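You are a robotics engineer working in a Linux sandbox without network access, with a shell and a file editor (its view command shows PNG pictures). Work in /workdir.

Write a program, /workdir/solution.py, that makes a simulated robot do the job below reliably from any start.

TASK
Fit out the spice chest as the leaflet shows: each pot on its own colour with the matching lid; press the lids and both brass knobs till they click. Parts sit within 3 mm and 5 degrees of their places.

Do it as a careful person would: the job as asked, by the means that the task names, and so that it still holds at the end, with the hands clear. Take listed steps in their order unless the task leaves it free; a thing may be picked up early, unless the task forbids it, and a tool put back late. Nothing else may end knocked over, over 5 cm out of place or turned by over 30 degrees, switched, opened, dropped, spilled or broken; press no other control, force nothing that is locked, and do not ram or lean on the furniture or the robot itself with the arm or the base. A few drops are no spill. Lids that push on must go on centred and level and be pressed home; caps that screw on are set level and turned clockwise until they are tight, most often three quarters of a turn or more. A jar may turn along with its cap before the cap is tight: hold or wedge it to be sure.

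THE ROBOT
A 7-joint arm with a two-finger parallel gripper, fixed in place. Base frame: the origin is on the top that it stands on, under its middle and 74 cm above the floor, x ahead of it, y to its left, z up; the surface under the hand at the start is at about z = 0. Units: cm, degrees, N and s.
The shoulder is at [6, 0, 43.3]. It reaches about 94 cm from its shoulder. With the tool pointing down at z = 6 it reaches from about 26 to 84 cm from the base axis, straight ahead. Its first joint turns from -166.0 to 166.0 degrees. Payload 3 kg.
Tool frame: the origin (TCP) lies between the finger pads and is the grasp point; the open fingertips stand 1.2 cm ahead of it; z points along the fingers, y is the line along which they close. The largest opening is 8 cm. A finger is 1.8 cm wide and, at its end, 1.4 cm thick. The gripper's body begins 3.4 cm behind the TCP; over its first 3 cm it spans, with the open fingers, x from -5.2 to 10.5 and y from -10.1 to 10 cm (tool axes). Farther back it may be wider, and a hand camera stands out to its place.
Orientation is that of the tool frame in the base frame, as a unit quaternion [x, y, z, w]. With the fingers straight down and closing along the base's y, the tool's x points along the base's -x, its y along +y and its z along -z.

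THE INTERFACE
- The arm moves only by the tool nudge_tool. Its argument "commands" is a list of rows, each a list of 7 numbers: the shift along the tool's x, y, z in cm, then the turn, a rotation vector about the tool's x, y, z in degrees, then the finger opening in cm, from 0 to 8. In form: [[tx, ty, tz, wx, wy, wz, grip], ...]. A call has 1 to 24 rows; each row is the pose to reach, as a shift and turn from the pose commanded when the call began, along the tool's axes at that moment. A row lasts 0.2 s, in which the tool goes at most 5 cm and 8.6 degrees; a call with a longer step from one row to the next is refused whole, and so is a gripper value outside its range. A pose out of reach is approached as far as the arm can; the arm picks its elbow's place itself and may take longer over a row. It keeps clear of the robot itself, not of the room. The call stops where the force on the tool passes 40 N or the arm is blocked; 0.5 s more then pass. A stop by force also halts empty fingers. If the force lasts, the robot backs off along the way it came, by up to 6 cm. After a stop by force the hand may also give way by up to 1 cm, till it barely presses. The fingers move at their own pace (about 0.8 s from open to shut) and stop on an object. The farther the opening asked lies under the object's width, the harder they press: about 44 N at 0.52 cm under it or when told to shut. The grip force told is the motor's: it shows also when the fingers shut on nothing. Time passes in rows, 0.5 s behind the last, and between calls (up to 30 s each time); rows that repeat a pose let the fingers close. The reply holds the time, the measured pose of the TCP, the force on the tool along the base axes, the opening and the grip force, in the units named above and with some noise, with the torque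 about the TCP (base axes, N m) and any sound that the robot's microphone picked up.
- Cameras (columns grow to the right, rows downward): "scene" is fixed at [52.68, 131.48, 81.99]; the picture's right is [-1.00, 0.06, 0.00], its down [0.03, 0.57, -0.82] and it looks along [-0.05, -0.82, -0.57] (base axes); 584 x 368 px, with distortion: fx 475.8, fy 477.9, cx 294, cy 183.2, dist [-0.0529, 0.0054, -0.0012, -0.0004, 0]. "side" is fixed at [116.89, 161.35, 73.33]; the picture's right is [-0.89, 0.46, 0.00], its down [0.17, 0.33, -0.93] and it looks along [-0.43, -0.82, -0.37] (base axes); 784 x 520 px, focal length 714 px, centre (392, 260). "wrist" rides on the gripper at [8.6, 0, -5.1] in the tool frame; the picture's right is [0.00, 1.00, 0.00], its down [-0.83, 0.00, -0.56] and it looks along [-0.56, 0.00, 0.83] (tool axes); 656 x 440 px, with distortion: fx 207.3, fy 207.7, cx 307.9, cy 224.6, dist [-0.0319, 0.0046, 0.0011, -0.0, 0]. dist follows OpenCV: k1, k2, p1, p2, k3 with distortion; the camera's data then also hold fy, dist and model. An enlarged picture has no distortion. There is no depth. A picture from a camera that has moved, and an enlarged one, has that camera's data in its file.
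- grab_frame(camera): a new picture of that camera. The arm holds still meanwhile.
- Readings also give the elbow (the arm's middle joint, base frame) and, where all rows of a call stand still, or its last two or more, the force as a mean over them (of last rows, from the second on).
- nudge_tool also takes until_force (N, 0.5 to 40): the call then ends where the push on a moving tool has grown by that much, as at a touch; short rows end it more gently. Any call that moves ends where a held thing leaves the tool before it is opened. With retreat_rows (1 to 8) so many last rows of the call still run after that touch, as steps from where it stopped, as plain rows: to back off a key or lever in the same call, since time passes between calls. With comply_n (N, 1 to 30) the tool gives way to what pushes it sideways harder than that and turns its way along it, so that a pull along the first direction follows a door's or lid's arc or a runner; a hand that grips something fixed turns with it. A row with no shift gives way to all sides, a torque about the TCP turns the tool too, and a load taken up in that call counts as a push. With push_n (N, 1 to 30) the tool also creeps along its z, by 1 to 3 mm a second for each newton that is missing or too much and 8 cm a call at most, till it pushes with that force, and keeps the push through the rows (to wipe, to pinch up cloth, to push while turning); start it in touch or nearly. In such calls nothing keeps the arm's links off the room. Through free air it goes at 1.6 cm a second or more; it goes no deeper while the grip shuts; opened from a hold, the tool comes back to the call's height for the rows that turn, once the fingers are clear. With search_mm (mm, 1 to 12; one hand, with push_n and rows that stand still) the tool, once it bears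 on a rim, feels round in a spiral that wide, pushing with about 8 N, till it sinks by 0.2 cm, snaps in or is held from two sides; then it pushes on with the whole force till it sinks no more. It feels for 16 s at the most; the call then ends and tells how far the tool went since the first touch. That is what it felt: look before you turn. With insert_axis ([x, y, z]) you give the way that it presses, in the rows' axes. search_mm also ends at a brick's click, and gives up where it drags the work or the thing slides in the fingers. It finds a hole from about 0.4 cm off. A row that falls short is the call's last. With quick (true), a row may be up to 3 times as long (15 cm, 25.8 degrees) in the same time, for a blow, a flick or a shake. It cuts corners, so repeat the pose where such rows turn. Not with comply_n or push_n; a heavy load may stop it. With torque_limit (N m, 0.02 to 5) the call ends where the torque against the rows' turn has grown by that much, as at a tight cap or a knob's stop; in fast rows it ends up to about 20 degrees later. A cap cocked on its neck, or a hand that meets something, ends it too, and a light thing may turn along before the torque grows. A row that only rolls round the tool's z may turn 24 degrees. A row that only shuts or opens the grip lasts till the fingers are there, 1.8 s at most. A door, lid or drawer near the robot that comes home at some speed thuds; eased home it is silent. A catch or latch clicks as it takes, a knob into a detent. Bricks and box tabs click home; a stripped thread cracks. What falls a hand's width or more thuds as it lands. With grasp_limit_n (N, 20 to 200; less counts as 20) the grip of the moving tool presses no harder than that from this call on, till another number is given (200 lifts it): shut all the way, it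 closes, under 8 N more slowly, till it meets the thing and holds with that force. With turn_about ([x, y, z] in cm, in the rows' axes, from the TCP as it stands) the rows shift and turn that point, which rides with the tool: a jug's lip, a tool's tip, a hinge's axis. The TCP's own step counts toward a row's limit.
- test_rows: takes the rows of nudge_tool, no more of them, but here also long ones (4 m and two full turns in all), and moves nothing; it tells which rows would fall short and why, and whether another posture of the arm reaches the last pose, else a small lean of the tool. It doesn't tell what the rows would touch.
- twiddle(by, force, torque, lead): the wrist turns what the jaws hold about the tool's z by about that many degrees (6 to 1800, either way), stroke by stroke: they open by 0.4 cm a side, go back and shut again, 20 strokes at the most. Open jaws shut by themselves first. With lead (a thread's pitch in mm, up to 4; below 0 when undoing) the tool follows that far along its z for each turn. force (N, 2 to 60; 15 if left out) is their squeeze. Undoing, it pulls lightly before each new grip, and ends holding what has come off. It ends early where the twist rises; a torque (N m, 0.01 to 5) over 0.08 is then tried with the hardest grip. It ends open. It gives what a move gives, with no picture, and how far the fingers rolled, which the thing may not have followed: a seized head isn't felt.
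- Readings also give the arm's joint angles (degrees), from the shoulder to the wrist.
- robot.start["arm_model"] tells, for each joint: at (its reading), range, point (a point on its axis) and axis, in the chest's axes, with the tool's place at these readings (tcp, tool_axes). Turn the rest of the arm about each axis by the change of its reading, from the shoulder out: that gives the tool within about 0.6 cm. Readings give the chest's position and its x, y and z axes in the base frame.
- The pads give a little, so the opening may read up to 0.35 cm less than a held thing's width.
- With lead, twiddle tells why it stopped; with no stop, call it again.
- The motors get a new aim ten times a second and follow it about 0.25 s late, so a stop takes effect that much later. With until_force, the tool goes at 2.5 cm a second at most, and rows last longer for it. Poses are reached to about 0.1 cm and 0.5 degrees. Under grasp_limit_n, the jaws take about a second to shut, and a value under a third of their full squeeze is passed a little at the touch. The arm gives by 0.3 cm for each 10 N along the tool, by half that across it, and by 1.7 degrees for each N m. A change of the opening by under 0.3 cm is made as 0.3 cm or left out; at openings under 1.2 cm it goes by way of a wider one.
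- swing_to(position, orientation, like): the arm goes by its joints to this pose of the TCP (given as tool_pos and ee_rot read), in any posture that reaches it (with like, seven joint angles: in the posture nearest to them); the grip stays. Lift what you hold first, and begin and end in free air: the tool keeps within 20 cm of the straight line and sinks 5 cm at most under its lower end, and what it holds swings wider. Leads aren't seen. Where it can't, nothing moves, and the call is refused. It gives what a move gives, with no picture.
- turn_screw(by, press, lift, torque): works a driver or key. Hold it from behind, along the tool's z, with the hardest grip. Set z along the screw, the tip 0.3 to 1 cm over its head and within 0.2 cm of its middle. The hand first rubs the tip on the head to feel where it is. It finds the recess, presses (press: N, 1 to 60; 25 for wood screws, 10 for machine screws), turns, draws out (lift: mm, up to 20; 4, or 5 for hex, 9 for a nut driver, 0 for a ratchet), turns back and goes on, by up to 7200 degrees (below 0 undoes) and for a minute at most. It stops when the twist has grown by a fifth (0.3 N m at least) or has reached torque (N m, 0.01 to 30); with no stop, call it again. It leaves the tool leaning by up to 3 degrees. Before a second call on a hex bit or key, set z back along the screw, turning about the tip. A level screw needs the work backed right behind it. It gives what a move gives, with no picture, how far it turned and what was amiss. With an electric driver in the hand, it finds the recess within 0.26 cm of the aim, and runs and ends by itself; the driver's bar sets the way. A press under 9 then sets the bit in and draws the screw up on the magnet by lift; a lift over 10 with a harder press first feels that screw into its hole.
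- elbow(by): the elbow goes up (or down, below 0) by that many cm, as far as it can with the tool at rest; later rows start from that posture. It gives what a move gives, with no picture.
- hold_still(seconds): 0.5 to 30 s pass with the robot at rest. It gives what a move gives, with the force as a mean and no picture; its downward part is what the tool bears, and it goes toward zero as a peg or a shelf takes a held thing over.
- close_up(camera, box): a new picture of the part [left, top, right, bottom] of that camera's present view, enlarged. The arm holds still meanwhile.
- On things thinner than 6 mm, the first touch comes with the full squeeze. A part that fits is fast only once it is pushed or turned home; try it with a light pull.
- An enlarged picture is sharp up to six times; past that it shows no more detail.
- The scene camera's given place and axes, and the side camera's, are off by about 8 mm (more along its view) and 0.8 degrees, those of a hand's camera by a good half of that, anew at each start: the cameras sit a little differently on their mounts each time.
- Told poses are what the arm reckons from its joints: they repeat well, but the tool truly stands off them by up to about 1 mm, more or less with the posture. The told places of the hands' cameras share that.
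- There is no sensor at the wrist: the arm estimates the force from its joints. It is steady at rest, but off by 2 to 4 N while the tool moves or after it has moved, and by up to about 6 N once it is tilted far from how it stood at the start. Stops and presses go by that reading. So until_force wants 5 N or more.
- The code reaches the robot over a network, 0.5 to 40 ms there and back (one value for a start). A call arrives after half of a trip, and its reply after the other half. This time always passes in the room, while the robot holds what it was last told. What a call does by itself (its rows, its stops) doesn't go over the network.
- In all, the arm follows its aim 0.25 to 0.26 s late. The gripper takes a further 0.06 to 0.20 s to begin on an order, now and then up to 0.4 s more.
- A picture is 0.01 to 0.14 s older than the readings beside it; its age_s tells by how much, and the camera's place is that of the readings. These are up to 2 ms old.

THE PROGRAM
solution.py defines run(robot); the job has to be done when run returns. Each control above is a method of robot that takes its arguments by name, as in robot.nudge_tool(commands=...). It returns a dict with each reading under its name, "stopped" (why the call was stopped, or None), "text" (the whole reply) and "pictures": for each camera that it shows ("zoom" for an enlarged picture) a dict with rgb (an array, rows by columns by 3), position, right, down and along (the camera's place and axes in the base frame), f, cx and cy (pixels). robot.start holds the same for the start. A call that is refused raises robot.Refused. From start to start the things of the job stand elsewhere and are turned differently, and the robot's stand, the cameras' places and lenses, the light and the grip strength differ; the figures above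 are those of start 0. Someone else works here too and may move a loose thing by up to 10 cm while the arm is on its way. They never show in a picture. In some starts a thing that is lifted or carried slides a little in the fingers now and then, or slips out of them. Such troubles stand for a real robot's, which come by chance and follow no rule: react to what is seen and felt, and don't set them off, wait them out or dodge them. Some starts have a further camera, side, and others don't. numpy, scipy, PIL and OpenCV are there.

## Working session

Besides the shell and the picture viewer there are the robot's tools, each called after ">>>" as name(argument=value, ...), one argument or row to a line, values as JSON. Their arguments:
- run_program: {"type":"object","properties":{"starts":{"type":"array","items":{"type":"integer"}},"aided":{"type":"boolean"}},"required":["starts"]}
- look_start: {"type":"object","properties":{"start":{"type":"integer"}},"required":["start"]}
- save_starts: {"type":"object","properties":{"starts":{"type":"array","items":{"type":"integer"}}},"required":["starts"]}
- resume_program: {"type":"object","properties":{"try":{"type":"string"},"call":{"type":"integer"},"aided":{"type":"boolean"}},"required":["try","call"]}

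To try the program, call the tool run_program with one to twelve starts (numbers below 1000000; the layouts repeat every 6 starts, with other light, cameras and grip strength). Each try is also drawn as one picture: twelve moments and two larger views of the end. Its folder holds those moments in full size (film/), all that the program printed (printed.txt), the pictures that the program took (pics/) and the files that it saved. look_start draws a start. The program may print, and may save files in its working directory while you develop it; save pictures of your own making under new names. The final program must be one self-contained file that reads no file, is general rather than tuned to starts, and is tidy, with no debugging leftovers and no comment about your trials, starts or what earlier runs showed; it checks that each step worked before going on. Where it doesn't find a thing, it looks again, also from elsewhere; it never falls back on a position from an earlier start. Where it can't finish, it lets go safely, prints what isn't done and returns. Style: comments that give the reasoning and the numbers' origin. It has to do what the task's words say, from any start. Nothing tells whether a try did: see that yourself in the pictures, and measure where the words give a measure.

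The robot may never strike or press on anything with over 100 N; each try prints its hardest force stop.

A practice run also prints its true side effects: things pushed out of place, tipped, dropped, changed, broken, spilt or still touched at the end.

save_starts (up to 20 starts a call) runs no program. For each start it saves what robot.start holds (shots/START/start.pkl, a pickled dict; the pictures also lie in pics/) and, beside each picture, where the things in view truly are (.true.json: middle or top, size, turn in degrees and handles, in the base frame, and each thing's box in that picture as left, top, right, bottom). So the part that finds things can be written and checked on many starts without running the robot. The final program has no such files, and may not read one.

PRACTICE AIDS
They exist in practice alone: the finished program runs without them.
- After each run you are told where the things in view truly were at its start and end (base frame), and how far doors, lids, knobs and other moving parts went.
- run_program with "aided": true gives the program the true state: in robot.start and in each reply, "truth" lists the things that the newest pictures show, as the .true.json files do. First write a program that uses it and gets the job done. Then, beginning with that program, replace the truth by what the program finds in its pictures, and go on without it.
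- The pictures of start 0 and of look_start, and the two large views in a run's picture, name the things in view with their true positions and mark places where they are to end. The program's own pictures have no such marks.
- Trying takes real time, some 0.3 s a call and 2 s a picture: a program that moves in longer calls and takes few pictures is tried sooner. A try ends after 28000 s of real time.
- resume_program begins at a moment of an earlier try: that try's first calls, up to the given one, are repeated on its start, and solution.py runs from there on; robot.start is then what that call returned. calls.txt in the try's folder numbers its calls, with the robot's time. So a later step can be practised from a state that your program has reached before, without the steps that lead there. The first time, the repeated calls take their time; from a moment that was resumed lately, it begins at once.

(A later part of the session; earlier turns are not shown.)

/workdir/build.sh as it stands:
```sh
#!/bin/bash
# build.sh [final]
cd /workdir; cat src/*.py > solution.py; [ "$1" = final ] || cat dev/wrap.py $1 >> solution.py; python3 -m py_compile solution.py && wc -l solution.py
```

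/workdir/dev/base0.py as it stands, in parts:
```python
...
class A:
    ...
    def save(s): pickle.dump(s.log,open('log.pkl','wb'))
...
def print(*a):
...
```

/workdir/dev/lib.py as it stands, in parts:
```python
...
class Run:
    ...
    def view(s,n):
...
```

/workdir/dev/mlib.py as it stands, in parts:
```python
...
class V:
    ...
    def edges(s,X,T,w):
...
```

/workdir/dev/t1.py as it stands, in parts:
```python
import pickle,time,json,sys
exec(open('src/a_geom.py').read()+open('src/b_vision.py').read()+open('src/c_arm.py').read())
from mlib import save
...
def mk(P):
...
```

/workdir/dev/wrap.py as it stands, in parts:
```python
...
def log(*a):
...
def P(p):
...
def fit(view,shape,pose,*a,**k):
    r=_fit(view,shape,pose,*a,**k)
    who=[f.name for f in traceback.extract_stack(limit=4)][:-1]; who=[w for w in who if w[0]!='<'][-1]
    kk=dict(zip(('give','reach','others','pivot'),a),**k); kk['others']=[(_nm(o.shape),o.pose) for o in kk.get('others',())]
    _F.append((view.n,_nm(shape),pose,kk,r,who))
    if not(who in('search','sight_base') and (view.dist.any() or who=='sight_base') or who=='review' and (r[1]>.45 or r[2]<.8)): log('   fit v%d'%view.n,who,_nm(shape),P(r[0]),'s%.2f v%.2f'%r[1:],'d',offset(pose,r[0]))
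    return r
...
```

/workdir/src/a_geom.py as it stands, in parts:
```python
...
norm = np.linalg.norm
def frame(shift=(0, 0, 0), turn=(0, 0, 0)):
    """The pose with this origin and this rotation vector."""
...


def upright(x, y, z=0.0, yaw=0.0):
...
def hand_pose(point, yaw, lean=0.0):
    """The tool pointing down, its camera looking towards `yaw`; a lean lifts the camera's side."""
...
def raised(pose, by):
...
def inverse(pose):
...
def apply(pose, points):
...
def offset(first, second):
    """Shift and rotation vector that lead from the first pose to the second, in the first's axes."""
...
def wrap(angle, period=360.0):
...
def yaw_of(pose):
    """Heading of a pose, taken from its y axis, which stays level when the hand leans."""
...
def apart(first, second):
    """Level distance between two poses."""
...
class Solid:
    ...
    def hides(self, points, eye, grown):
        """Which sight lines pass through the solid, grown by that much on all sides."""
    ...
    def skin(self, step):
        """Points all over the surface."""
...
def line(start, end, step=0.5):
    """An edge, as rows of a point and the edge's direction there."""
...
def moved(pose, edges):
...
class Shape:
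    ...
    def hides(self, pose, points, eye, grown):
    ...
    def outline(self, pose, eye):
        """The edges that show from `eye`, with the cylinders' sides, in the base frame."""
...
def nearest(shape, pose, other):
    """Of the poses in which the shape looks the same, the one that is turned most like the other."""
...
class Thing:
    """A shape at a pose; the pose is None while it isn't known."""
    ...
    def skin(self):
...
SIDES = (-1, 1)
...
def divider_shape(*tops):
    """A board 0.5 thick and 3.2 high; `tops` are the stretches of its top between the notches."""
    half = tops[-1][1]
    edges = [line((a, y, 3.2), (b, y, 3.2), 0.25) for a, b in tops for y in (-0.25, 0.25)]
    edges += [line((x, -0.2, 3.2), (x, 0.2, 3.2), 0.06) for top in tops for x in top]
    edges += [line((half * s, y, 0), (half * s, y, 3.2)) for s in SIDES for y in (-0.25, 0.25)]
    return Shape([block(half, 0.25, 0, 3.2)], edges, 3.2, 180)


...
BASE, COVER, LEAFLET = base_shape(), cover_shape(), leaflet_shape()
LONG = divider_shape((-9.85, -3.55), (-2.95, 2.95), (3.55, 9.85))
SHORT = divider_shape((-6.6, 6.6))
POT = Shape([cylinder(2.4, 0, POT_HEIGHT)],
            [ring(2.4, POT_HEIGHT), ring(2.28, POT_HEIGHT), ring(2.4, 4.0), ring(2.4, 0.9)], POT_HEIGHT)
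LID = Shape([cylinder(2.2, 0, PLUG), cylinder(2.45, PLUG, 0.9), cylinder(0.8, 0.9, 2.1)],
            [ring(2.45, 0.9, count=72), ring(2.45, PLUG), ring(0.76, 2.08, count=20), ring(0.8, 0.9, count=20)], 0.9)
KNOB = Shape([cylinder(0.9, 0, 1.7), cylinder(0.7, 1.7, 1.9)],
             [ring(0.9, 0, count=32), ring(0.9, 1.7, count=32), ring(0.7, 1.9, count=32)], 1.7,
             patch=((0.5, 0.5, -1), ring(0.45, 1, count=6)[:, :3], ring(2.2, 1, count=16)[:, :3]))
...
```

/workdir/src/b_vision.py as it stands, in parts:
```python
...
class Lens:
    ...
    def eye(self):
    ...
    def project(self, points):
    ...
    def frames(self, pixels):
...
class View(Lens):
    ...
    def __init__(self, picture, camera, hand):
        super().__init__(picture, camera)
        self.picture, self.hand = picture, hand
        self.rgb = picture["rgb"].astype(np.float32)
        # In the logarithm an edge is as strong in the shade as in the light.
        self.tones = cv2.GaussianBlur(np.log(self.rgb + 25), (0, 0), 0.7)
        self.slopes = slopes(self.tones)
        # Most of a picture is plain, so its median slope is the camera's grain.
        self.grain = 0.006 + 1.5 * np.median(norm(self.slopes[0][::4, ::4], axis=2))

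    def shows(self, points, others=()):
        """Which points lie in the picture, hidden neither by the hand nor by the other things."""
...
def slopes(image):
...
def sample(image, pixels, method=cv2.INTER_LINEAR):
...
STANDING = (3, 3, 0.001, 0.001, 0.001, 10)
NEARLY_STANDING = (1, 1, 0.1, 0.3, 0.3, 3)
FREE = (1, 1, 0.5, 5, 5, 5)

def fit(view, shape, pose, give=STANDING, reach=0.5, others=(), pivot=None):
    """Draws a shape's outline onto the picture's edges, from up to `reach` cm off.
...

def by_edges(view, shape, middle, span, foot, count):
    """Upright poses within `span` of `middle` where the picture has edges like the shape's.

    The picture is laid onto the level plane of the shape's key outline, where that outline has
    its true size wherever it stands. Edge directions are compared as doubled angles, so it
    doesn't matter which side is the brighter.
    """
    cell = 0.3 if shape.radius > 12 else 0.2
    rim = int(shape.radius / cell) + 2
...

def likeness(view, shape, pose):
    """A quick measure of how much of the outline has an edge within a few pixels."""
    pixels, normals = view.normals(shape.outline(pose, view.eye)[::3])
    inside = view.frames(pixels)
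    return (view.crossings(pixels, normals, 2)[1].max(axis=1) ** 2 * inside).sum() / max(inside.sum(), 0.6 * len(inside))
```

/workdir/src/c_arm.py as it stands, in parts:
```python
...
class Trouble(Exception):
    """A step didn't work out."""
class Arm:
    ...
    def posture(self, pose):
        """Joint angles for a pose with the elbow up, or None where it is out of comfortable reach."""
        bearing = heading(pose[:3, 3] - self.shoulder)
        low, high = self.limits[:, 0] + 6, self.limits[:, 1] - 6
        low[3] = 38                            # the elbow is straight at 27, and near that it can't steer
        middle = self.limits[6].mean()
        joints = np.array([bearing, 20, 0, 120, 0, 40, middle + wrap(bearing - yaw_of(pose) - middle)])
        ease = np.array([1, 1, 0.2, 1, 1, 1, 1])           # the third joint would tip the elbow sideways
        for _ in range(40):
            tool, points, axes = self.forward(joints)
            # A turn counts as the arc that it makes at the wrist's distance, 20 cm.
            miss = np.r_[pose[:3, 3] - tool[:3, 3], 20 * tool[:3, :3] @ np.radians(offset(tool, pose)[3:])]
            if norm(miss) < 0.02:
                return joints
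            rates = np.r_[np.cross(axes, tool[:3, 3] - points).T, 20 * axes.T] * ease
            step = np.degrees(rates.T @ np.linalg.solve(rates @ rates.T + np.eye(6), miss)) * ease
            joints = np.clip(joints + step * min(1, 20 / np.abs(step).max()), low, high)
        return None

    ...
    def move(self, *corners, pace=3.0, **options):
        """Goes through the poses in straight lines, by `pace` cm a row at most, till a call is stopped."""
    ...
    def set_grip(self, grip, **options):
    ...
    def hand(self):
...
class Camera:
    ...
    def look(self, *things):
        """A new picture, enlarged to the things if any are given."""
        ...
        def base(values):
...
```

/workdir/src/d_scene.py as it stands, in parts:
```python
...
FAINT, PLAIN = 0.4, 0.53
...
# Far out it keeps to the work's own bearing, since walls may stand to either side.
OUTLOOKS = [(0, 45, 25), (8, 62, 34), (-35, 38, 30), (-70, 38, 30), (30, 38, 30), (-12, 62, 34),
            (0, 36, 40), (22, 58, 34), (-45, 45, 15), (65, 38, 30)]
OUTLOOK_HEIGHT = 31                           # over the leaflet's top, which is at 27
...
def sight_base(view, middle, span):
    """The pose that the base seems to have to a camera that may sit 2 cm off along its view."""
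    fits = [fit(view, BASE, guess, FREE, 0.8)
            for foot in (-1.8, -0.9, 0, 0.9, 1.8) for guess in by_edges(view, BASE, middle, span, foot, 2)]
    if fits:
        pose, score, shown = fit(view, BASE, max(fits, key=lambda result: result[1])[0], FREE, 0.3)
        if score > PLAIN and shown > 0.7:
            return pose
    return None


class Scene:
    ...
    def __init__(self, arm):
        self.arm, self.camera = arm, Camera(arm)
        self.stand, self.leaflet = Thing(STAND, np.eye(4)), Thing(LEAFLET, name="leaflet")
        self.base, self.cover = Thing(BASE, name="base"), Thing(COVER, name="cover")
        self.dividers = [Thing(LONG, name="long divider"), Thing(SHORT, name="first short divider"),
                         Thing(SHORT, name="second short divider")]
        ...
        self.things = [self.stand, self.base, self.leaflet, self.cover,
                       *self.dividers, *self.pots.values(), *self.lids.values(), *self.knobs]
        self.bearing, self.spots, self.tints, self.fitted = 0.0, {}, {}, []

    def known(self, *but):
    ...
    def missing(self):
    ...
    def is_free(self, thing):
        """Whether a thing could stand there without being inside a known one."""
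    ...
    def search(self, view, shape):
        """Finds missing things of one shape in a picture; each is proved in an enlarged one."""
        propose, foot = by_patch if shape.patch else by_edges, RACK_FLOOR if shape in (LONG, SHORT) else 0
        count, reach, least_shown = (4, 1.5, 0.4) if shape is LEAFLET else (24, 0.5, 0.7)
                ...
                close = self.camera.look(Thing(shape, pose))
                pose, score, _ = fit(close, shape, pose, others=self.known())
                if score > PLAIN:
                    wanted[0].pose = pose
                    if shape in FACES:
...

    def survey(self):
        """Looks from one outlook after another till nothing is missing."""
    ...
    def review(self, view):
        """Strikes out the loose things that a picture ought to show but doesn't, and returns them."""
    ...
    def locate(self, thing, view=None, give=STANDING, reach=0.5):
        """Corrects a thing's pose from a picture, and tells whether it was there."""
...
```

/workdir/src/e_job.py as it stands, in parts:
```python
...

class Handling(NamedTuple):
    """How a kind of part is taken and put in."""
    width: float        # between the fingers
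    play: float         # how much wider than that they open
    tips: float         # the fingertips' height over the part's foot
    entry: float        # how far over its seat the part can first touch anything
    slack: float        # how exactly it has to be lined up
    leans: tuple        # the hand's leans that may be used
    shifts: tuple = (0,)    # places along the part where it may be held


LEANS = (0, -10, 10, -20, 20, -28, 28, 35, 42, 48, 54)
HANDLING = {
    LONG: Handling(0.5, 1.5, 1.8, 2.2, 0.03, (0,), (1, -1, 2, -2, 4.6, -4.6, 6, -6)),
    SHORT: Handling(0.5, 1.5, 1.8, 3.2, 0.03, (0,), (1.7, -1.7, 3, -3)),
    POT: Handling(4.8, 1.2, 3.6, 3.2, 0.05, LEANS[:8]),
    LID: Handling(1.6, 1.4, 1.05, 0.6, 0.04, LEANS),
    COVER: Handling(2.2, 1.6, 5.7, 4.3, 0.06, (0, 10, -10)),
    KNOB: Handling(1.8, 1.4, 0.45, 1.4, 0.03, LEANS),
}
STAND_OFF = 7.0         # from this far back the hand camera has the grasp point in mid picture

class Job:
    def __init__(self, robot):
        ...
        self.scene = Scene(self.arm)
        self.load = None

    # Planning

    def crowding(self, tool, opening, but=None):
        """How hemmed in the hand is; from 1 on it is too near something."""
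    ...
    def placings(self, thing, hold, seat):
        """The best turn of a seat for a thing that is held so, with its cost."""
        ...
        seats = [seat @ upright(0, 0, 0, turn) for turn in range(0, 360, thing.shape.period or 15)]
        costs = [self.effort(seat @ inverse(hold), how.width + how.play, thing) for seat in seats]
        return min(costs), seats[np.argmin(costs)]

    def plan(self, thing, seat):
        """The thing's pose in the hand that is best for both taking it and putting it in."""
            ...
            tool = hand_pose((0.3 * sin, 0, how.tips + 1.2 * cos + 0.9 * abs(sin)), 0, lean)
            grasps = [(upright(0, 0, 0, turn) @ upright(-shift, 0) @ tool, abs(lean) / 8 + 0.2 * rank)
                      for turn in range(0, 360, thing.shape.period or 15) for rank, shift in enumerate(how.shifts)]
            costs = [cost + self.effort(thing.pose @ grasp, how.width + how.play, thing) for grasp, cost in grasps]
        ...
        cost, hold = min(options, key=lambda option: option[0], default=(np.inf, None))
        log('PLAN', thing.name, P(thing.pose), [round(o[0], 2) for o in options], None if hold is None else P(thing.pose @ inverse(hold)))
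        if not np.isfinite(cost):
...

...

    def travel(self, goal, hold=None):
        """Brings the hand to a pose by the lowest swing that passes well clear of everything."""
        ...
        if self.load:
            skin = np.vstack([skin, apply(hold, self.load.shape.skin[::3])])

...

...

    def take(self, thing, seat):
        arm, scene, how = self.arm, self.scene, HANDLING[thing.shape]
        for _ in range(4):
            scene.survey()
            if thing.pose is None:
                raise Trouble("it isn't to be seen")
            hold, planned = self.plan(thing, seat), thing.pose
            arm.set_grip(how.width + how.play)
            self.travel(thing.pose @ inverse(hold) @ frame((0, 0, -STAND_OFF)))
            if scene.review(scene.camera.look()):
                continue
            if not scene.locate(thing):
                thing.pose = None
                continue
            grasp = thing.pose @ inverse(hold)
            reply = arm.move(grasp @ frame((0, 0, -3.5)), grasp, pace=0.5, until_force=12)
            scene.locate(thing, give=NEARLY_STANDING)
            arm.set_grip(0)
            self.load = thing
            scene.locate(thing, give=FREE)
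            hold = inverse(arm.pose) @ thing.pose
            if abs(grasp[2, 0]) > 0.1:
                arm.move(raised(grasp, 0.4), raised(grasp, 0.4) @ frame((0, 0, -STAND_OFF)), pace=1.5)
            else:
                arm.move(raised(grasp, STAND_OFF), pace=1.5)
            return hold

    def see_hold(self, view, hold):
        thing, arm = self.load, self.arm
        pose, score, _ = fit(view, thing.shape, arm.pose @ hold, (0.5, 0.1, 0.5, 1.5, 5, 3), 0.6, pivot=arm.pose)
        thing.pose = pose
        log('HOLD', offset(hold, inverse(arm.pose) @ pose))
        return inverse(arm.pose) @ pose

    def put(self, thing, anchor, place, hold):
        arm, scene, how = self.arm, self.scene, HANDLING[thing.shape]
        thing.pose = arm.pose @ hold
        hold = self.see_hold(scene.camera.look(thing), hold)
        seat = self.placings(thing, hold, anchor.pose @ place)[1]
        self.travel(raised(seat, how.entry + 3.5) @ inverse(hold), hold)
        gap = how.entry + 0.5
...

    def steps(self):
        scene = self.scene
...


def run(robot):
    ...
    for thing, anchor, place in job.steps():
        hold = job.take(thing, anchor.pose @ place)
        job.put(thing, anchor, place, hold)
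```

View /workdir/pics/a.png

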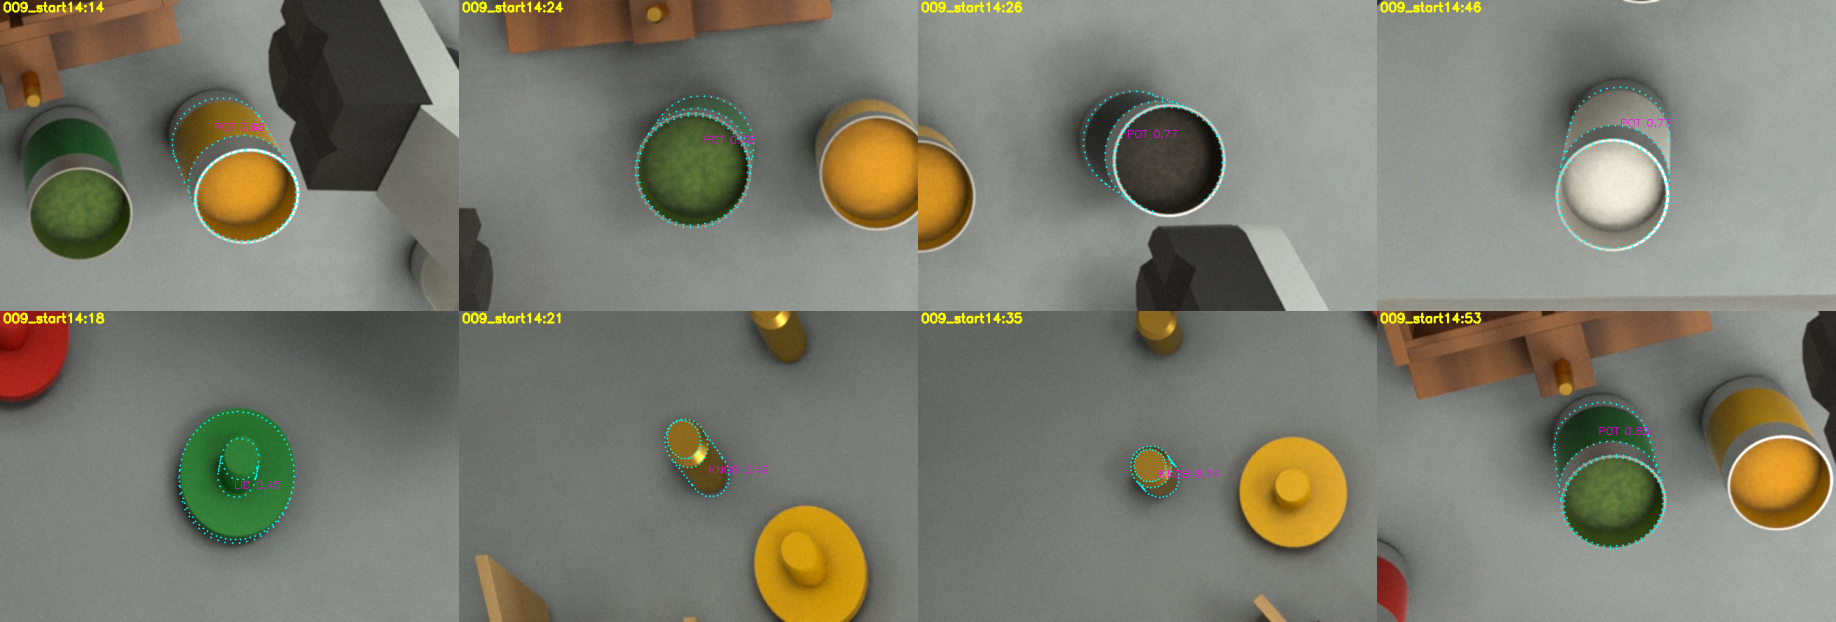

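```bash
cd /workdir && python3 - <<'E'
s=open('src/b_vision.py').read()
s=s.replace('''        # In the logarithm an edge is as strong in the shade as in the light.
        self.tones = cv2.GaussianBlur(np.log(self.rgb + 25), (0, 0), 0.7)
        self.slopes = slopes(self.tones)
''','''        # Taken against the brightness round it, an edge is as strong in the shade as in the light.
        smooth = cv2.GaussianBlur(self.rgb, (0, 0), 0.7) + 25
        self.tones = np.log(smooth)
        self.slopes = [slope / cv2.GaussianBlur(smooth, (0, 0), 7) for slope in slopes(smooth)]
''')
i=s.index('def by_edges('); j=s.index('def likeness(')
s=s[:i]+'''def by_edges(view, shape, middle, span, foot):
    """Rows of (match, x, y, yaw) where the picture has edges like the shape's key outline.

    The picture is laid onto the level plane of that outline, where it has its true size
    wherever it stands. Edge directions are compared as doubled angles, so it doesn't matter
    which side is the brighter.
    """
    cell = 0.3 if shape.radius > 12 else 0.2
    rim = int(shape.radius / cell) + 2
    plane = level_grid(middle, int(span / cell) + rim, cell, foot + shape.key)
    pixels = view.project(plane)
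    dx, dy = slopes(sample(view.tones, pixels))
    weight = view.frames(pixels) / ((dx * dx + dy * dy).sum(axis=2) + np.float32(2 * view.grain) ** 2)
    fields = [cv2.GaussianBlur(part.sum(axis=2) * weight, (0, 0), 0.8) for part in (dx * dx - dy * dy, 2 * dx * dy)]
    key = shape.edges[np.abs(shape.edges[:, 2] - shape.key) < 0.01]
    found = []
    for yaw in np.arange(0, shape.period or 1, 2.5):
        x, y, _, tx, ty, _ = moved(upright(0, 0, 0, yaw), key).T
        match = 0
        for field, values in zip(fields, (ty * ty - tx * tx, -2 * tx * ty)):
            kernel = np.zeros((2 * rim + 1, 2 * rim + 1), np.float32)
            np.add.at(kernel, (np.rint(y / cell).astype(int) + rim, np.rint(x / cell).astype(int) + rim), values)
            match = match + cv2.matchTemplate(field, kernel, cv2.TM_CCORR) / len(key)
        rows, columns = np.nonzero((match == cv2.dilate(match, np.ones((7, 7)))) & (match > 0.12))
        found += [(match[r, c], *plane[r + rim, c + rim, :2], yaw) for r, c in zip(rows, columns)]
    return found


def by_patch(view, shape, middle, span, foot):
    """Rows of (contrast, x, y, yaw) where the shape's patch stands out from even surroundings."""
    mix, inside, outside = shape.patch
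    tone, centre, cell = view.tones @ np.float32(mix), inside.mean(axis=0), min(0.8, shape.radius / 4)
    places = level_grid(middle, int(span / cell), cell, foot + centre[2])
    pixels = view.project(places)
    # Only places with the right tone are worth trying; OpenCV takes up to 32767 rows of them.
    places = places[view.frames(pixels) & (sample(tone, pixels) > np.quantile(tone, 0.3) + 0.15)]
    places = places[::len(places) // 32000 + 1]
    found = []
    for yaw in np.arange(0, shape.period or 1, 5) if len(places) else ():
        turn = upright(0, 0, 0, yaw)
        inner, outer = (sample(tone, view.project(places[:, None] + apply(turn, points - centre)))
                        for points in (inside, outside))
        contrast = inner.mean(axis=1) - inner.std(axis=1) - outer.mean(axis=1) - outer.std(axis=1)
        found += [(contrast[i], *(places[i] - apply(turn, centre))[:2], yaw) for i in np.flatnonzero(contrast > 0.15)]
    return found


def level_grid(middle, count, cell, z):
    axis = np.arange(-count, count + 1) * cell
    return np.stack(np.broadcast_arrays(middle[0] + axis, middle[1] + axis[:, None], z), -1)


def guesses(view, shape, middle, span, foot, count, others=()):
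    """The likeliest upright poses of a shape within `span` of `middle`."""
    found = sorted((by_patch if shape.patch else by_edges)(view, shape, middle, span, foot), reverse=True)
    if found and others and not shape.period:
        # A round outline is some known thing's if the sight line through it ends on that thing.
        sights = np.c_[np.array(found)[:, 1:3], np.full(len(found), shape.key)] - view.eye
        ends = view.eye - sights * view.eye[2] / sights[:, 2:]
        taken = np.any([other.shape.hides(other.pose, ends, view.eye, 0) for other in others], axis=0)
        found = [row for row, is_taken in zip(found, taken) if not is_taken]
    poses = [upright(x, y, foot, yaw) for _, x, y, yaw in found[:15 * count]]
    if not shape.patch:
        # The rest of the outline tells the thing from others that share some of its lines.
        poses.sort(key=lambda pose: -likeness(view, shape, pose))
    kept = []
    for pose in poses:
        if all(apart(pose, other) > 1.2 or abs(wrap(yaw_of(pose) - yaw_of(other), shape.period or 1)) > 8
               for other in kept):
            kept.append(pose)
        if len(kept) == count:
            break
    return kept


'''+s[j:]
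s+='''

def slide_to_end(view, shape, pose):
    """Slides a divider along itself till its nearer end lies where the plain wood of its top stops.

    Its ends are too short to count in a fit, and edges of whatever lies below would pass for
    them. Going outward along the top, though, the first strong edge is the end.
    """
    sign = np.sign(apply(inverse(pose), view.eye)[0])
    shifts = sign * np.arange(-1.5, 1.5, 0.01)
    points = apply(pose, np.outer(shifts + sign * shape.solids[0].half[0], (1, 0, 0)) + shape.key * UP)
    colours = cv2.GaussianBlur(sum(view.colours(points + y * pose[:3, 1]) for y in (-0.1, -0.05, 0, 0.05, 0.1))[None], (0, 0), 3)[0]
    slope = norm(np.gradient(colours, axis=0), axis=1) * view.shows(points)
    peaks = (slope >= np.roll(slope, 1)) & (slope > np.roll(slope, -1)) & (slope > 0.008 * norm(colours[:50].mean(axis=0)))
    return pose @ frame((shifts[peaks.argmax()], 0, 0)) if peaks.any() else pose
'''
open('src/b_vision.py','w').write(s)
s=open('src/d_scene.py').read()
s=s.replace("by_edges(view, BASE","guesses(view, BASE")
i=s.index("        propose, foot ="); j=s.index("                if score > PLAIN:\n                    wanted")
s=s[:i]+'''        foot = RACK_FLOOR if shape in (LONG, SHORT) else 0
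        reach, least_shown = (1.5, 0.4) if shape is LEAFLET else (0.5, 0.7)
        fits = [fit(view, shape, guess, STANDING, reach, self.known())
                for guess in guesses(view, shape, view.eye, 34, foot, 20, self.known())]
        for pose, score, shown in sorted(fits, key=lambda result: -result[1]):
            wanted = [thing for thing in self.missing() if thing.shape is shape]
            if wanted and score > 0.3 and shown > least_shown and self.is_free(Thing(shape, pose)):
                close = self.camera.look(Thing(shape, pose))
                pose, score, _ = fit(close, shape, pose, others=self.known())
'''+s[j:]
s=s.replace("OUTLOOKS = [(0, 45, 25), (8, 62, 34), (-35, 38, 30), (-70, 38, 30), (30, 38, 30), (-12, 62, 34),\n            (0, 36, 40), (22, 58, 34),","OUTLOOKS = [(0, 48, 22), (8, 75, 18), (-35, 38, 30), (-70, 38, 30), (25, 38, 30), (-4, 76, 10),\n            (0, 36, 40), (20, 70, 15),")
open('src/d_scene.py','w').write(s)
E
cat > dev/q.py <<'E'
from lib import *
R=Run('009_start14')
h0=inverse(hand_pose((-1,0,3),0))
for n in range(76,86):
    v=R.view(n); T=v.hand.pose
    out=[]
    for give in ((.01,.2,.01,.1,.05,1),(.01,.2,.5,.1,5,1)):
        p=fit(v,LONG,T@h0,give,.4,pivot=T)[0]; p=slide_to_end(v,LONG,p); p,s,_=fit(v,LONG,p,(.1,*give[1:]),.05,pivot=T)
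        out+=[offset(h0@frame((0,0,3.2)),inverse(T)@p@frame((0,0,3.2))),round(s,2)]
    print(n,*out)
for n in (7,22):
    v=R.view(n); O=[Thing(BASE,upright(49.7,20.6,0,39)),Thing(COVER,upright(64.9,7.9,0,43))]
    print([('%.0f %.0f'%tuple(g[:2,3]),'%.2f %.2f'%(likeness(v,POT,g),fit(v,POT,g)[1])) for g in guesses(v,POT,v.eye,34,0,12,O)])
E
python3 dev/q.py
```

```text
76 [-0.03 -0.03 -0.01 -0.    0.   -0.18] 0.78 [-0.02 -0.03 -0.04 -0.    0.03 -0.18] 0.8
77 [-0.03 -0.11 -0.01 -0.    0.   -0.15] 0.75 [-0.02 -0.11 -0.05 -0.   -0.01 -0.15] 0.78
78 [-0.01 -0.11 -0.01 -0.    0.01 -0.15] 0.75 [ 0.   -0.11 -0.07 -0.   -0.26 -0.17] 0.78
79 [-0.16 -0.11 -0.    0.    0.01 -0.17] 0.64 [-0.17 -0.11  0.02  0.    0.16 -0.16] 0.66
80 [-0.15 -0.12 -0.   -0.01  0.01 -0.04] 0.73 [-0.16 -0.12  0.01 -0.01  0.31 -0.03] 0.75
81 [-0.16 -0.09 -0.   -0.    0.   -0.06] 0.74 [-0.17 -0.09  0.01 -0.01  0.04 -0.06] 0.75
82 [-0.04 -0.11 -0.01 -0.    0.01 -0.06] 0.64 [-0.03 -0.1  -0.1  -0.01 -0.16 -0.07] 0.75
83 [-0.18 -0.13 -0.    0.    0.01 -0.12] 0.67 [-0.19 -0.13  0.01 -0.    0.22 -0.11] 0.68
84 [-0.06 -0.1  -0.01 -0.    0.   -0.  ] 0.69 [-0.05 -0.1  -0.06 -0.   -0.36 -0.02] 0.74
85 [-0.13 -0.09 -0.   -0.   -0.01  0.25] 0.61 [-0.13 -0.1   0.24 -0.   -3.65  0.11] 0.78
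[('37 7', '0.85 0.33'), ('64 33', '0.82 0.50'), ('60 40', '0.76 0.49'), ('34 2', '0.75 0.39'), ('33 25', '0.70 0.46'), ('23 12', '0.70 0.43'), ('29 -4', '0.66 0.26'), ('22 2', '0.61 0.32'), ('76 25', '0.44 0.29'), ('8 20', '0.40 0.34'), ('73 24', '0.40 0.24'), ('62 32', '0.39 0.27')]
[('64 33', '0.87 0.55'), ('53 48', '0.84 0.45'), ('60 40', '0.81 0.44'), ('36 3', '0.71 0.50'), ('80 42', '0.68 0.62'), ('35 26', '0.67 0.46'), ('39 9', '0.65 0.38'), ('24 13', '0.57 0.41'), ('53 46', '0.49 0.28'), ('77 40', '0.47 0.32'), ('31 -3', '0.43 0.33'), ('60 62', '0.40 0.00')]
```

```bash
cd /workdir && cat > dev/q2.py <<'E'
from lib import *
R=Run('009_start14')
ims=[]
for n in (76,78,79,82,84,111,112,114):
    v=R.view(n); T=v.hand.pose; u=v.project(apply(T,(8.85 if n<100 else 4.9,0,-.2))).astype(int)
    ims.append(cv2.resize(np.clip(v.rgb[u[1]-25:u[1]+25,u[0]-25:u[0]+25]*1.6,0,255).astype(np.uint8),None,fx=4,fy=4,interpolation=cv2.INTER_CUBIC))
print(apply(inverse(T),v.eye))
save('a',ims,8)
E
python3 dev/q2.py
```

```text
[ 9.2  -0.2  -5.91]
```

View /workdir/pics/a.png

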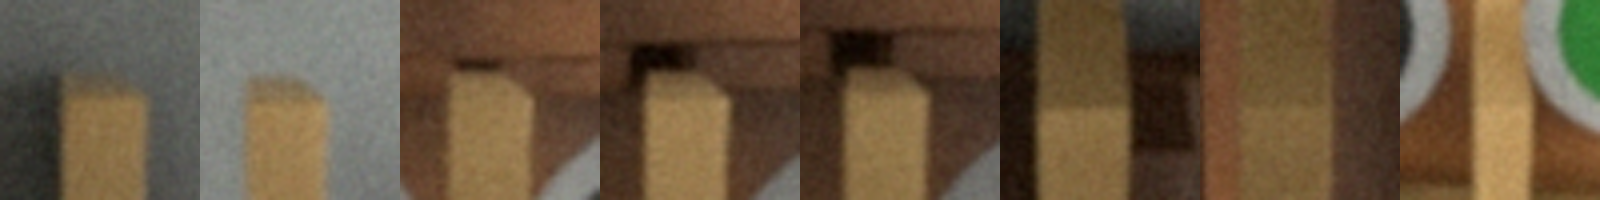

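```bash
cd /workdir && python3 - <<'E'
s=open('src/a_geom.py').read()
s=s.replace('''    edges += [line((half * s, y, 0), (half * s, y, 3.2)) for s in SIDES for y in (-0.25, 0.25)]
''','''    edges += [line((half * s, y, 0), (half * s, y, 3.2)) for s in SIDES for y in (-0.25, 0.25)]
    edges += [line((half * s, -0.2, 0), (half * s, 0.2, 0), 0.06) for s in SIDES]
''')
open('src/a_geom.py','w').write(s)
s=open('src/e_job.py').read()
i=s.index('class Handling'); j=s.index('STAND_OFF =')
s=s[:i]+'''class Handling(NamedTuple):
    """How a kind of part is taken and put in."""
    width: float        # between the fingers
    opening: float      # of the fingers round it
    tips: float         # the fingertips' height over the part's foot
    ledges: tuple       # the heights over its seat at which it can catch on something
    slack: float        # how exactly it has to be lined up
    leans: tuple        # the hand's leans that may be used


LEANS = (0, -10, 10, -20, 20, -28, 28, 35, 42, 48, 54)
HANDLING = {
    LONG: Handling(0.5, 2.0, 1.8, (2.2,), 0.04, (0,)),
    SHORT: Handling(0.5, 2.0, 1.8, (3.2, 2.2, 1.6), 0.04, (0,)),
    POT: Handling(4.8, 6.0, 3.6, (3.2,), 0.07, LEANS[:8]),
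    LID: Handling(1.6, 3.0, 1.05, (0.6,), 0.05, LEANS),
    COVER: Handling(2.2, 3.8, 5.7, (4.3, 1.8), 0.08, (0, 10, -10)),
    KNOB: Handling(1.8, 3.2, 0.45, (1.4,), 0.04, LEANS),
}
'''+s[j:]
s=s.replace("for rank, shift in enumerate(how.shifts)]","for rank, shift in enumerate(self.shifts(thing))]")
s=s.replace('''    def plan(self, thing, seat):''','''    def shifts(self, thing):
        """How far from its middle, towards the camera, a thing may be held; the best comes first."""
        if thing.shape not in (LONG, SHORT):
            return (0,)
        # With its end just past the camera, a divider shows exactly where that end is.
        best = thing.shape.radius - (self.scene.camera.mount @ self.scene.camera.error)[0, 3] - 0.5
        return (best, 2, -2, 4.6, -4.6, 6, -6) if thing.shape is LONG else (min(best, -1.7),)

    def plan(self, thing, seat):''')
s=s.replace("how.width + how.play","how.opening").replace("0.2 * rank","min(rank, 1) * 2 + 0.2 * rank")
i=s.index('    def take(self'); j=s.index('    def steps(self')
s=s[:i]+'''    def take(self, thing, seat):
        arm, scene, how = self.arm, self.scene, HANDLING[thing.shape]
        for _ in range(4):
            if thing.pose is None:
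                scene.survey()
            if thing.pose is None:
                raise Trouble("it isn't to be seen")
            hold, planned = self.plan(thing, seat), thing.pose
            arm.set_grip(how.opening)
            self.travel(thing.pose @ inverse(hold) @ frame((0, 0, -STAND_OFF)))
            if scene.review(scene.camera.look()):
                scene.survey()
                continue
            if not scene.locate(thing):
                thing.pose = None
                continue
            grasp = thing.pose @ inverse(hold)
            reply = arm.move(grasp @ frame((0, 0, -3.5)), grasp, pace=0.5, until_force=12)
            scene.locate(thing, give=NEARLY_STANDING)
            arm.set_grip(0)
            self.load, self.hold = thing, inverse(arm.pose) @ thing.pose
            self.see_hold()
            if abs(grasp[2, 0]) > 0.1:
                arm.move(raised(grasp, 0.4), raised(grasp, 0.4) @ frame((0, 0, -STAND_OFF)), pace=1.5)
            else:
                arm.move(raised(grasp, STAND_OFF), pace=1.5)
            self.see_hold()
            return

    def see_hold(self, *also):
        """Looks how the load sits in the fingers, and returns the picture."""
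        thing, tool = self.load, self.arm.pose
        if abs(self.arm.opening - HANDLING[thing.shape].width) > 0.45:
            raise Trouble("lost")
        thing.pose = tool @ self.hold
        view = self.scene.camera.look(thing, *also)
        if thing.shape in (LONG, SHORT):
            pose = fit(view, thing.shape, thing.pose, (0.01, 0.2, 0.5, 0.05, 5, 1), 0.4, pivot=tool)[0]
            pose = slide_to_end(view, thing.shape, pose)
            pose, score, _ = fit(view, thing.shape, pose, (0.1, 0.2, 0.5, 0.05, 5, 1), 0.05, pivot=tool)
        else:
            pose, score, _ = fit(view, thing.shape, thing.pose, (0.5, 0.2, 0.5, 1.5, 5, 3), 0.4, pivot=tool)
        log('HOLD', offset(self.hold, inverse(tool) @ pose), 's%.2f' % score, P(pose), 'v%d' % view.n)
        thing.pose, self.hold = pose, inverse(tool) @ pose
        return view

    def line_up(self, anchor, place, height):
        """Brings the load to that height over its place, going by pictures that show both."""
        arm, thing = self.arm, self.load
        for _ in range(5):
            goal = raised(nearest(thing.shape, anchor.pose @ place, thing.pose), height)
            tool = goal @ inverse(self.hold)
            # The joints stick in small steps, but come true to 0.2 mm out of a slow descent.
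            arm.move(raised(tool, 0.5), pace=1.5)
            arm.move(tool, tool, tool, pace=0.1)
            self.scene.locate(anchor, self.see_hold(anchor), NEARLY_LEVEL, 0.3)
            goal = nearest(thing.shape, anchor.pose @ place, thing.pose)
            miss = norm((apply(goal, thing.shape.skin) - thing.skin)[:, :2], axis=1).max()
            log('MISS %.3f' % miss, offset(thing.pose, goal))
            if miss < HANDLING[thing.shape].slack:
                break

    def height_over(self, seat):
        """How far the load's highest-standing part still is from its seat."""
        return (self.load.skin[:, 2] - self.load.shape.skin[:, 2]).max() - seat[2, 3]

    def put(self, thing, anchor, place):
        arm, scene, how = self.arm, self.scene, HANDLING[thing.shape]
        seat = self.placings(thing, self.hold, anchor.pose @ place)[1]
        self.travel(raised(seat, how.ledges[0] + 3.5) @ inverse(self.hold))
        scene.locate(anchor, self.see_hold(anchor), NEARLY_LEVEL)
        self.line_up(anchor, place, how.ledges[0] + 0.35)
        for ledge in how.ledges:
            for k in range(5):
                seat = anchor.pose @ place
                arm.move(raised(arm.aim, seat[2, 3] + ledge - 0.4 - thing.pose[2, 3]), pace=0.12, until_force=9)
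                self.see_hold()
                log('LEDGE', ledge, '%.2f' % (self.height_over(seat) - ledge))
                if self.height_over(seat) < ledge - 0.2 or thing.shape is LID:
                    break
                self.line_up(anchor, place, ledge + 0.25)
        seat = anchor.pose @ place
        home = arm.pose[2, 3] - thing.pose[2, 3] + seat[2, 3]
        arm.move(raised(arm.aim, home - arm.pose[2, 3] - 0.2), pace=0.2, until_force=10)
        self.see_hold()
        log('LEFT %.2f %.2f' % (arm.pose[2, 3] - home, self.height_over(seat)))
        if thing.shape in (LID, KNOB):
            arm.move(raised(arm.aim, -(arm.pose[2, 3] - home) - 0.9), pace=0.1, until_force=25)
            log('LEFT %.2f' % (arm.pose[2, 3] - home))
            arm.move(raised(arm.pose, 0.05))
            self.see_hold()
        arm.set_grip(how.opening)
        self.load = None
        arm.move(arm.aim @ frame((0, 0, -STAND_OFF)))
        thing.pose = anchor.pose @ place
        scene.locate(thing, give=FREE)
        log('SEATED', thing.name, offset(anchor.pose @ place, thing.pose))
        thing.pose = upright(*thing.pose[:2, 3], (anchor.pose @ place)[2, 3], yaw_of(thing.pose))
        scene.fitted.append(thing)

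'''+s[j:]
s=s.replace("def travel(self, goal, hold=None)","def travel(self, goal)").replace("apply(hold, self.load","apply(self.hold, self.load").replace("self.load = None\n\n    # Pl","self.load = self.hold = None\n\n    # Pl")
s=s.replace("hold = job.take(","job.take(").replace("job.put(thing, anchor, place, hold)","job.put(thing, anchor, place)").replace("[round(o[0], 2) for o in options]","np.array([o[0] for o in options])")
open('src/e_job.py','w').write(s)
s=open('src/b_vision.py').read()
s=s.replace("FREE = (","NEARLY_LEVEL = (1, 1, 0.03, 0.001, 0.001, 3)\nFREE = (")
open('src/b_vision.py','w').write(s)
s=open('src/d_scene.py').read()
s=s.replace("*self.dividers, *self.pots.values(), *self.lids.values(),","*self.dividers, *self.lids.values(), *self.pots.values(),")
open('src/d_scene.py','w').write(s)
s=open('dev/wrap.py').read()
s=s.replace("if not(who in(","if not(who=='see_hold' or who in(")
open('dev/wrap.py','w').write(s)
E
./build.sh
```

```text
1127 solution.py
```

>>> run_program(
  starts=[14,1],
)

```text
start 14: the program ran to its end; ended at 30 s after 33 calls; force stops 0; side effects: none; picture: runs/011_start14/film.png
truly, at the start (base frame, cm): teak chest base middle [49.7, 20.6, 3.0], turned -141.0 degrees; long divider middle [42.4, -12.4, 2.1], turned -148.0 degrees; short divider middle [38.2, -5.6, 2.1], turned -148.0 degrees; short divider middle [40.3, -9.0, 2.1], turned -148.0 degrees; brown spice pot middle [79.6, 41.7, 2.5], turned -165.0 degrees; red spice pot middle [76.7, 25.5, 2.5], turned -120.0 degrees; yellow spice pot middle [60.1, 39.8, 2.5], turned -133.0 degrees; green spice pot middle [64.1, 33.3, 2.5], turned -148.0 degrees; black spice pot middle [53.0, 47.9, 2.5], turned -105.0 degrees; chest cover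 middle [64.9, 7.9, 3.9], turned -137.0 degrees; white spice pot middle [61.2, 54.8, 2.5], turned -130.0 degrees; red pot lid middle [19.4, 0.3, 1.1], turned -148.0 degrees; brown pot lid middle [31.9, 26.0, 1.1], turned -164.0 degrees; white pot lid middle [33.4, -0.2, 1.1], turned -124.0 degrees; green pot lid middle [20.1, 11.2, 1.1], turned -170.0 degrees; black pot lid middle [36.9, 6.3, 1.1], turned -131.0 degrees
truly, at the end (base frame, cm): teak chest base middle [49.7, 20.6, 3.0], turned -141.0 degrees; long divider middle [42.4, -12.4, 2.1], turned -148.0 degrees; short divider middle [38.2, -5.6, 2.1], turned -148.0 degrees; short divider middle [40.3, -9.0, 2.1], turned -148.0 degrees; brown spice pot middle [79.6, 41.7, 2.5], turned -165.0 degrees; red spice pot middle [76.7, 25.5, 2.5], turned -120.0 degrees; yellow spice pot middle [60.1, 39.8, 2.5], turned -133.0 degrees; green spice pot middle [64.1, 33.3, 2.5], turned -148.0 degrees; black spice pot middle [53.0, 47.9, 2.5], turned -105.0 degrees; chest cover middle [64.9, 7.9, 3.9], turned -137.0 degrees; white spice pot middle [61.2, 54.8, 2.5], turned -130.0 degrees; red pot lid middle [19.4, 0.3, 1.1], turned -148.0 degrees; brown pot lid middle [31.9, 26.0, 1.1], turned -164.0 degrees; white pot lid middle [33.4, -0.2, 1.1], turned -124.0 degrees; green pot lid middle [20.1, 11.2, 1.1], turned -170.0 degrees; black pot lid middle [36.9, 6.3, 1.1], turned -131.0 degrees
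<run_path>.Trouble: it is out of reach

start 1: the program ran to its end; ended at 32 s after 37 calls; force stops 0; side effects: none; picture: runs/011_start1/film.png
truly, at the start (base frame, cm): teak chest base middle [40.4, -20.5, 3.0], turned -179.0 degrees; long divider middle [21.1, -41.3, 2.1], turned -178.0 degrees; short divider middle [20.7, -33.3, 2.1], turned -178.0 degrees; short divider middle [20.9, -37.3, 2.1], turned -178.0 degrees; brown spice pot middle [78.9, -31.6, 2.5], turned -164.0 degrees; red spice pot middle [69.9, -31.3, 2.5], turned -166.0 degrees; yellow spice pot middle [56.0, -3.0, 2.5], turned -161.0 degrees; green spice pot middle [60.8, -16.1, 2.5], turned 178.0 degrees; black spice pot middle [68.7, -9.9, 2.5], turned -179.0 degrees; chest cover middle [50.7, -38.2, 3.9], turned 180.0 degrees; white spice pot middle [79.6, -15.2, 2.5], turned 153.0 degrees; red pot lid middle [17.1, -6.3, 1.1], turned -171.0 degrees; brown pot lid middle [28.5, -5.9, 1.1], turned 174.0 degrees; white pot lid middle [10.6, -27.4, 1.1], turned -167.0 degrees; green pot lid middle [17.7, -14.6, 1.1], turned -143.0 degrees; black pot lid middle [20.8, -23.9, 1.1], turned -174.0 degrees
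truly, at the end (base frame, cm): teak chest base middle [40.4, -20.5, 3.0], turned -179.0 degrees; long divider middle [21.1, -41.3, 2.1], turned -178.0 degrees; short divider middle [20.7, -33.3, 2.1], turned -178.0 degrees; short divider middle [20.9, -37.3, 2.1], turned -178.0 degrees; brown spice pot middle [78.9, -31.6, 2.5], turned -164.0 degrees; red spice pot middle [69.9, -31.3, 2.5], turned -166.0 degrees; yellow spice pot middle [56.0, -3.0, 2.5], turned -161.0 degrees; green spice pot middle [60.8, -16.1, 2.5], turned 178.0 degrees; black spice pot middle [68.7, -9.9, 2.5], turned -179.0 degrees; chest cover middle [50.7, -38.2, 3.9], turned 180.0 degrees; white spice pot middle [79.6, -15.2, 2.5], turned 153.0 degrees; red pot lid middle [17.1, -6.3, 1.1], turned -171.0 degrees; brown pot lid middle [28.5, -5.9, 1.1], turned 174.0 degrees; white pot lid middle [10.6, -27.4, 1.1], turned -167.0 degrees; green pot lid middle [17.7, -14.6, 1.1], turned -143.0 degrees; black pot lid middle [20.8, -23.9, 1.1], turned -174.0 degrees
<run_path>.Trouble: it is out of reach
```

```bash
cd /workdir && cat > dev/q.py <<'E'
from lib import *
class Rb: start=pickle.load(open('shots/1/start.pkl','rb'))
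arm=Arm(Rb)
for z in (5,12,16,31):
    print(z,[(l,max([r for r in range(60,100) if arm.posture(hand_pose((6+r,0,z),0,l)) is not None])) for l in (34,18,10,0,-10,-20,-28,-35)])
E
python3 dev/q.py
```

```text
5 [(34, 65), (18, 71), (10, 74), (0, 78), (-10, 81), (-20, 83), (-28, 84), (-35, 85)]
12 [(34, 66), (18, 73), (10, 76), (0, 79), (-10, 82), (-20, 85), (-28, 87), (-35, 88)]
16 [(34, 67), (18, 73), (10, 76), (0, 80), (-10, 83), (-20, 86), (-28, 87), (-35, 89)]
31 [(34, 66), (18, 72), (10, 76), (0, 79), (-10, 83), (-20, 86), (-28, 89), (-35, 90)]
```

```bash
cd /workdir && sed -i 's/low\[3\] = 38 /low[3] = 32 /' src/c_arm.py && sed -i 's/(8, 75, 18)/(8, 73, 12)/; s/(-4, 76, 10)/(-4, 74, 8)/' src/d_scene.py && sed -i 's/0.07, LEANS\[:8\]/0.07, LEANS/' src/e_job.py && cat > dev/plantest.py <<'E'
import lib
from lib import *
from t1 import mk
import t1
lib.log=lambda *a:None
for s in map(int,sys.argv[1:]):
    class Rb: start=pickle.load(open(f'shots/{s}/start.pkl','rb'))
    job=Job(Rb); S=job.scene
    T={(t['name'],str(t['centre'])):t for c in glob.glob(f'shots/{s}/pics/*.true.json') for t in json.load(open(c))['things']}.values()
    sh=iter(S.dividers[1:])
    for t in T:
        n=t['name']; yaw=[v for k,v in t.items() if 'yaw' in k or 'turn' in k][0]
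        th=S.base if 'base' in n else S.cover if 'cover' in n else S.dividers[0] if 'long' in n else next(sh) if 'short' in n else (S.lids if 'lid' in n else S.pots)[n.split()[0]]
        th.pose=upright(*t['centre'][:2],.5*('divider' in n),yaw)
    L=pickle.load(open(f'runs/004_start{s}/log.pkl','rb')); v=mk(L[3])
    b=sight_base(v,S.base.pose[:3,3],3); v.camera=S.base.pose@inverse(nearest(BASE,b,S.base.pose))@v.camera
    S.leaflet.pose=fit(v,LEAFLET,guesses(v,LEAFLET,v.eye,40,0,1)[0],reach=1.5)[0]
    for k,p in zip(S.knobs+[S.lids['yellow']],{0:[(19.5,7.5),(31,-15),(28,-8)],1:[(-2.9,-21.8),(-6.2,-27.4),(2.7,-26.1)],2:[(19.6,-11.4),(25.8,-12.9),(27.8,-6.8)],3:[(16.5,6.6),(26,-15.5),(28,-8)],4:[(15.5,6),(16.8,-5),(28,-8)],5:[(6.9,-14.8),(9.3,-36.4),(10,-24)]}[s%6]): k.pose=upright(*p)
    S.spots=dict(red=(-6.5,3.25),yellow=(0,3.25),brown=(6.5,3.25),white=(-6.5,-3.25),green=(0,-3.25),black=(6.5,-3.25))
    out=[]; t0=time.time()
    for th,an,pl in job.steps():
        seat=an.pose@pl
        try:
            h=job.plan(th,seat); g=th.pose@inverse(h); c,seat=job.placings(th,h,seat); op=HANDLING[th.shape].opening
            out.append('%s l%.0f%s c%.2f/%.2f'%(th.name,np.degrees(np.arcsin(g[2,0])),' sh%.1f'%-h[0,3] if th.shape.period else '',job.crowding(g,op,th),job.crowding(seat@inverse(h),op,th)))
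        except Trouble as e: out.append(th.name+' FAIL')
        th.pose=seat
    print(s,'%.0fs'%(time.time()-t0),'; '.join(out))
E
python3 dev/plantest.py 6 1 14 9 4 5
```

```text
6 38s long divider l-0 sh0.5 c0.16/0.03; first short divider l-0 sh-2.8 c0.06/0.07; second short divider l-0 sh-2.8 c0.04/0.08; brown pot l-20 c0.08/0.18; yellow pot l-0 c0.06/0.19; red pot l-0 c0.04/0.20; black pot l-0 c0.02/0.21; green pot l-0 c0.05/0.51; white pot l-0 c0.00/0.37; brown lid l-0 c0.05/0.17; yellow lid l10 c0.10/0.18; red lid l35 c0.14/0.17; black lid l-0 c0.08/0.19; green lid l10 c0.06/0.21; white lid l10 c0.04/0.19; cover l-0 sh-0.0 c0.07/0.07; first knob l35 c0.21/0.15; second knob l-10 c0.11/0.48
1 44s long divider l-0 sh-6.0 c0.31/0.04; first short divider l-0 sh-2.6 c0.08/0.07; second short divider l-0 sh-2.6 c0.04/0.09; brown pot l-10 c0.03/0.18; yellow pot l-0 c0.04/0.19; red pot l-0 c0.02/0.20; black pot l-0 c0.03/0.22; green pot l-0 c0.04/0.51; white pot l-0 c0.00/0.37; brown lid l10 c0.11/0.17; yellow lid l10 c0.08/0.18; red lid l35 c0.19/0.17; black lid l10 c0.18/0.20; green lid l20 c0.16/0.22; white lid l10 c0.04/0.19; cover l-0 sh-0.0 c0.05/0.07; first knob l20 c0.20/0.19; second knob l-20 c0.11/0.19
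14 38s long divider l-0 sh1.0 c0.07/0.03; first short divider l-0 sh-2.3 c0.07/0.08; second short divider l-0 sh-2.3 c0.03/0.09; brown pot l28 c0.02/0.20; yellow pot l-0 c0.05/0.19; red pot l-0 c0.03/0.20; black pot l-0 c0.02/0.22; green pot l-0 c0.05/0.51; white pot l-0 c0.00/0.37; brown lid l-0 c0.07/0.17; yellow lid l10 c0.07/0.18; red lid l35 c0.19/0.17; black lid l-0 c0.13/0.19; green lid l28 c0.15/0.23; white lid l10 c0.03/0.19; cover l-0 sh-0.0 c0.06/0.07; first knob l-20 c0.19/0.19; second knob l-10 c0.12/0.48
9 45s long divider l-0 sh0.7 c0.07/0.03; first short divider l-0 sh-2.6 c0.06/0.07; second short divider l-0 sh-2.6 c0.03/0.09; brown pot l20 c0.01/0.19; yellow pot l-0 c0.05/0.19; red pot l-0 c0.03/0.20; black pot l-0 c0.02/0.22; green pot l-0 c0.03/0.51; white pot l35 c0.01/0.36; brown lid l10 c0.16/0.17; yellow lid l10 c0.06/0.18; red lid l35 c0.09/0.17; black lid l-0 c0.10/0.19; green lid l-0 c0.07/0.22; white lid l10 c0.05/0.19; cover l-0 sh-0.0 c0.04/0.07; first knob l42 c0.20/0.15; second knob FAIL
4 37s long divider l-0 sh0.8 c0.07/0.04; first short divider l-0 sh-2.5 c0.07/0.08; second short divider l-0 sh-2.5 c0.03/0.09; brown pot l28 c0.08/0.20; yellow pot l-0 c0.06/0.20; red pot l-0 c0.05/0.21; black pot l-0 c0.03/0.22; green pot l-0 c0.04/0.51; white pot l-0 c0.00/0.37; brown lid l-0 c0.13/0.17; yellow lid l10 c0.05/0.18; red lid l28 c0.17/0.17; black lid l-0 c0.12/0.19; green lid l20 c0.08/0.22; white lid l10 c0.03/0.19; cover l-0 sh-0.0 c0.10/0.07; first knob FAIL; second knob FAIL
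5 33s long divider l-0 sh0.8 c0.07/0.03; first short divider l-0 sh-2.5 c0.07/0.07; second short divider l-0 sh-2.5 c0.03/0.08; brown pot l-10 c0.05/0.17; yellow pot l-0 c0.05/0.19; red pot l10 c0.04/0.19; black pot l-0 c0.02/0.21; green pot l-0 c0.03/0.51; white pot l10 c0.00/0.25; brown lid l-0 c0.07/0.17; yellow lid l10 c0.07/0.18; red lid l20 c0.12/0.17; black lid l-0 c0.07/0.19; green lid l10 c0.07/0.21; white lid l-0 c0.03/0.20; cover l-0 sh-0.0 c0.05/0.07; first knob l35 c0.22/0.15; second knob l-10 c0.11/0.48
```

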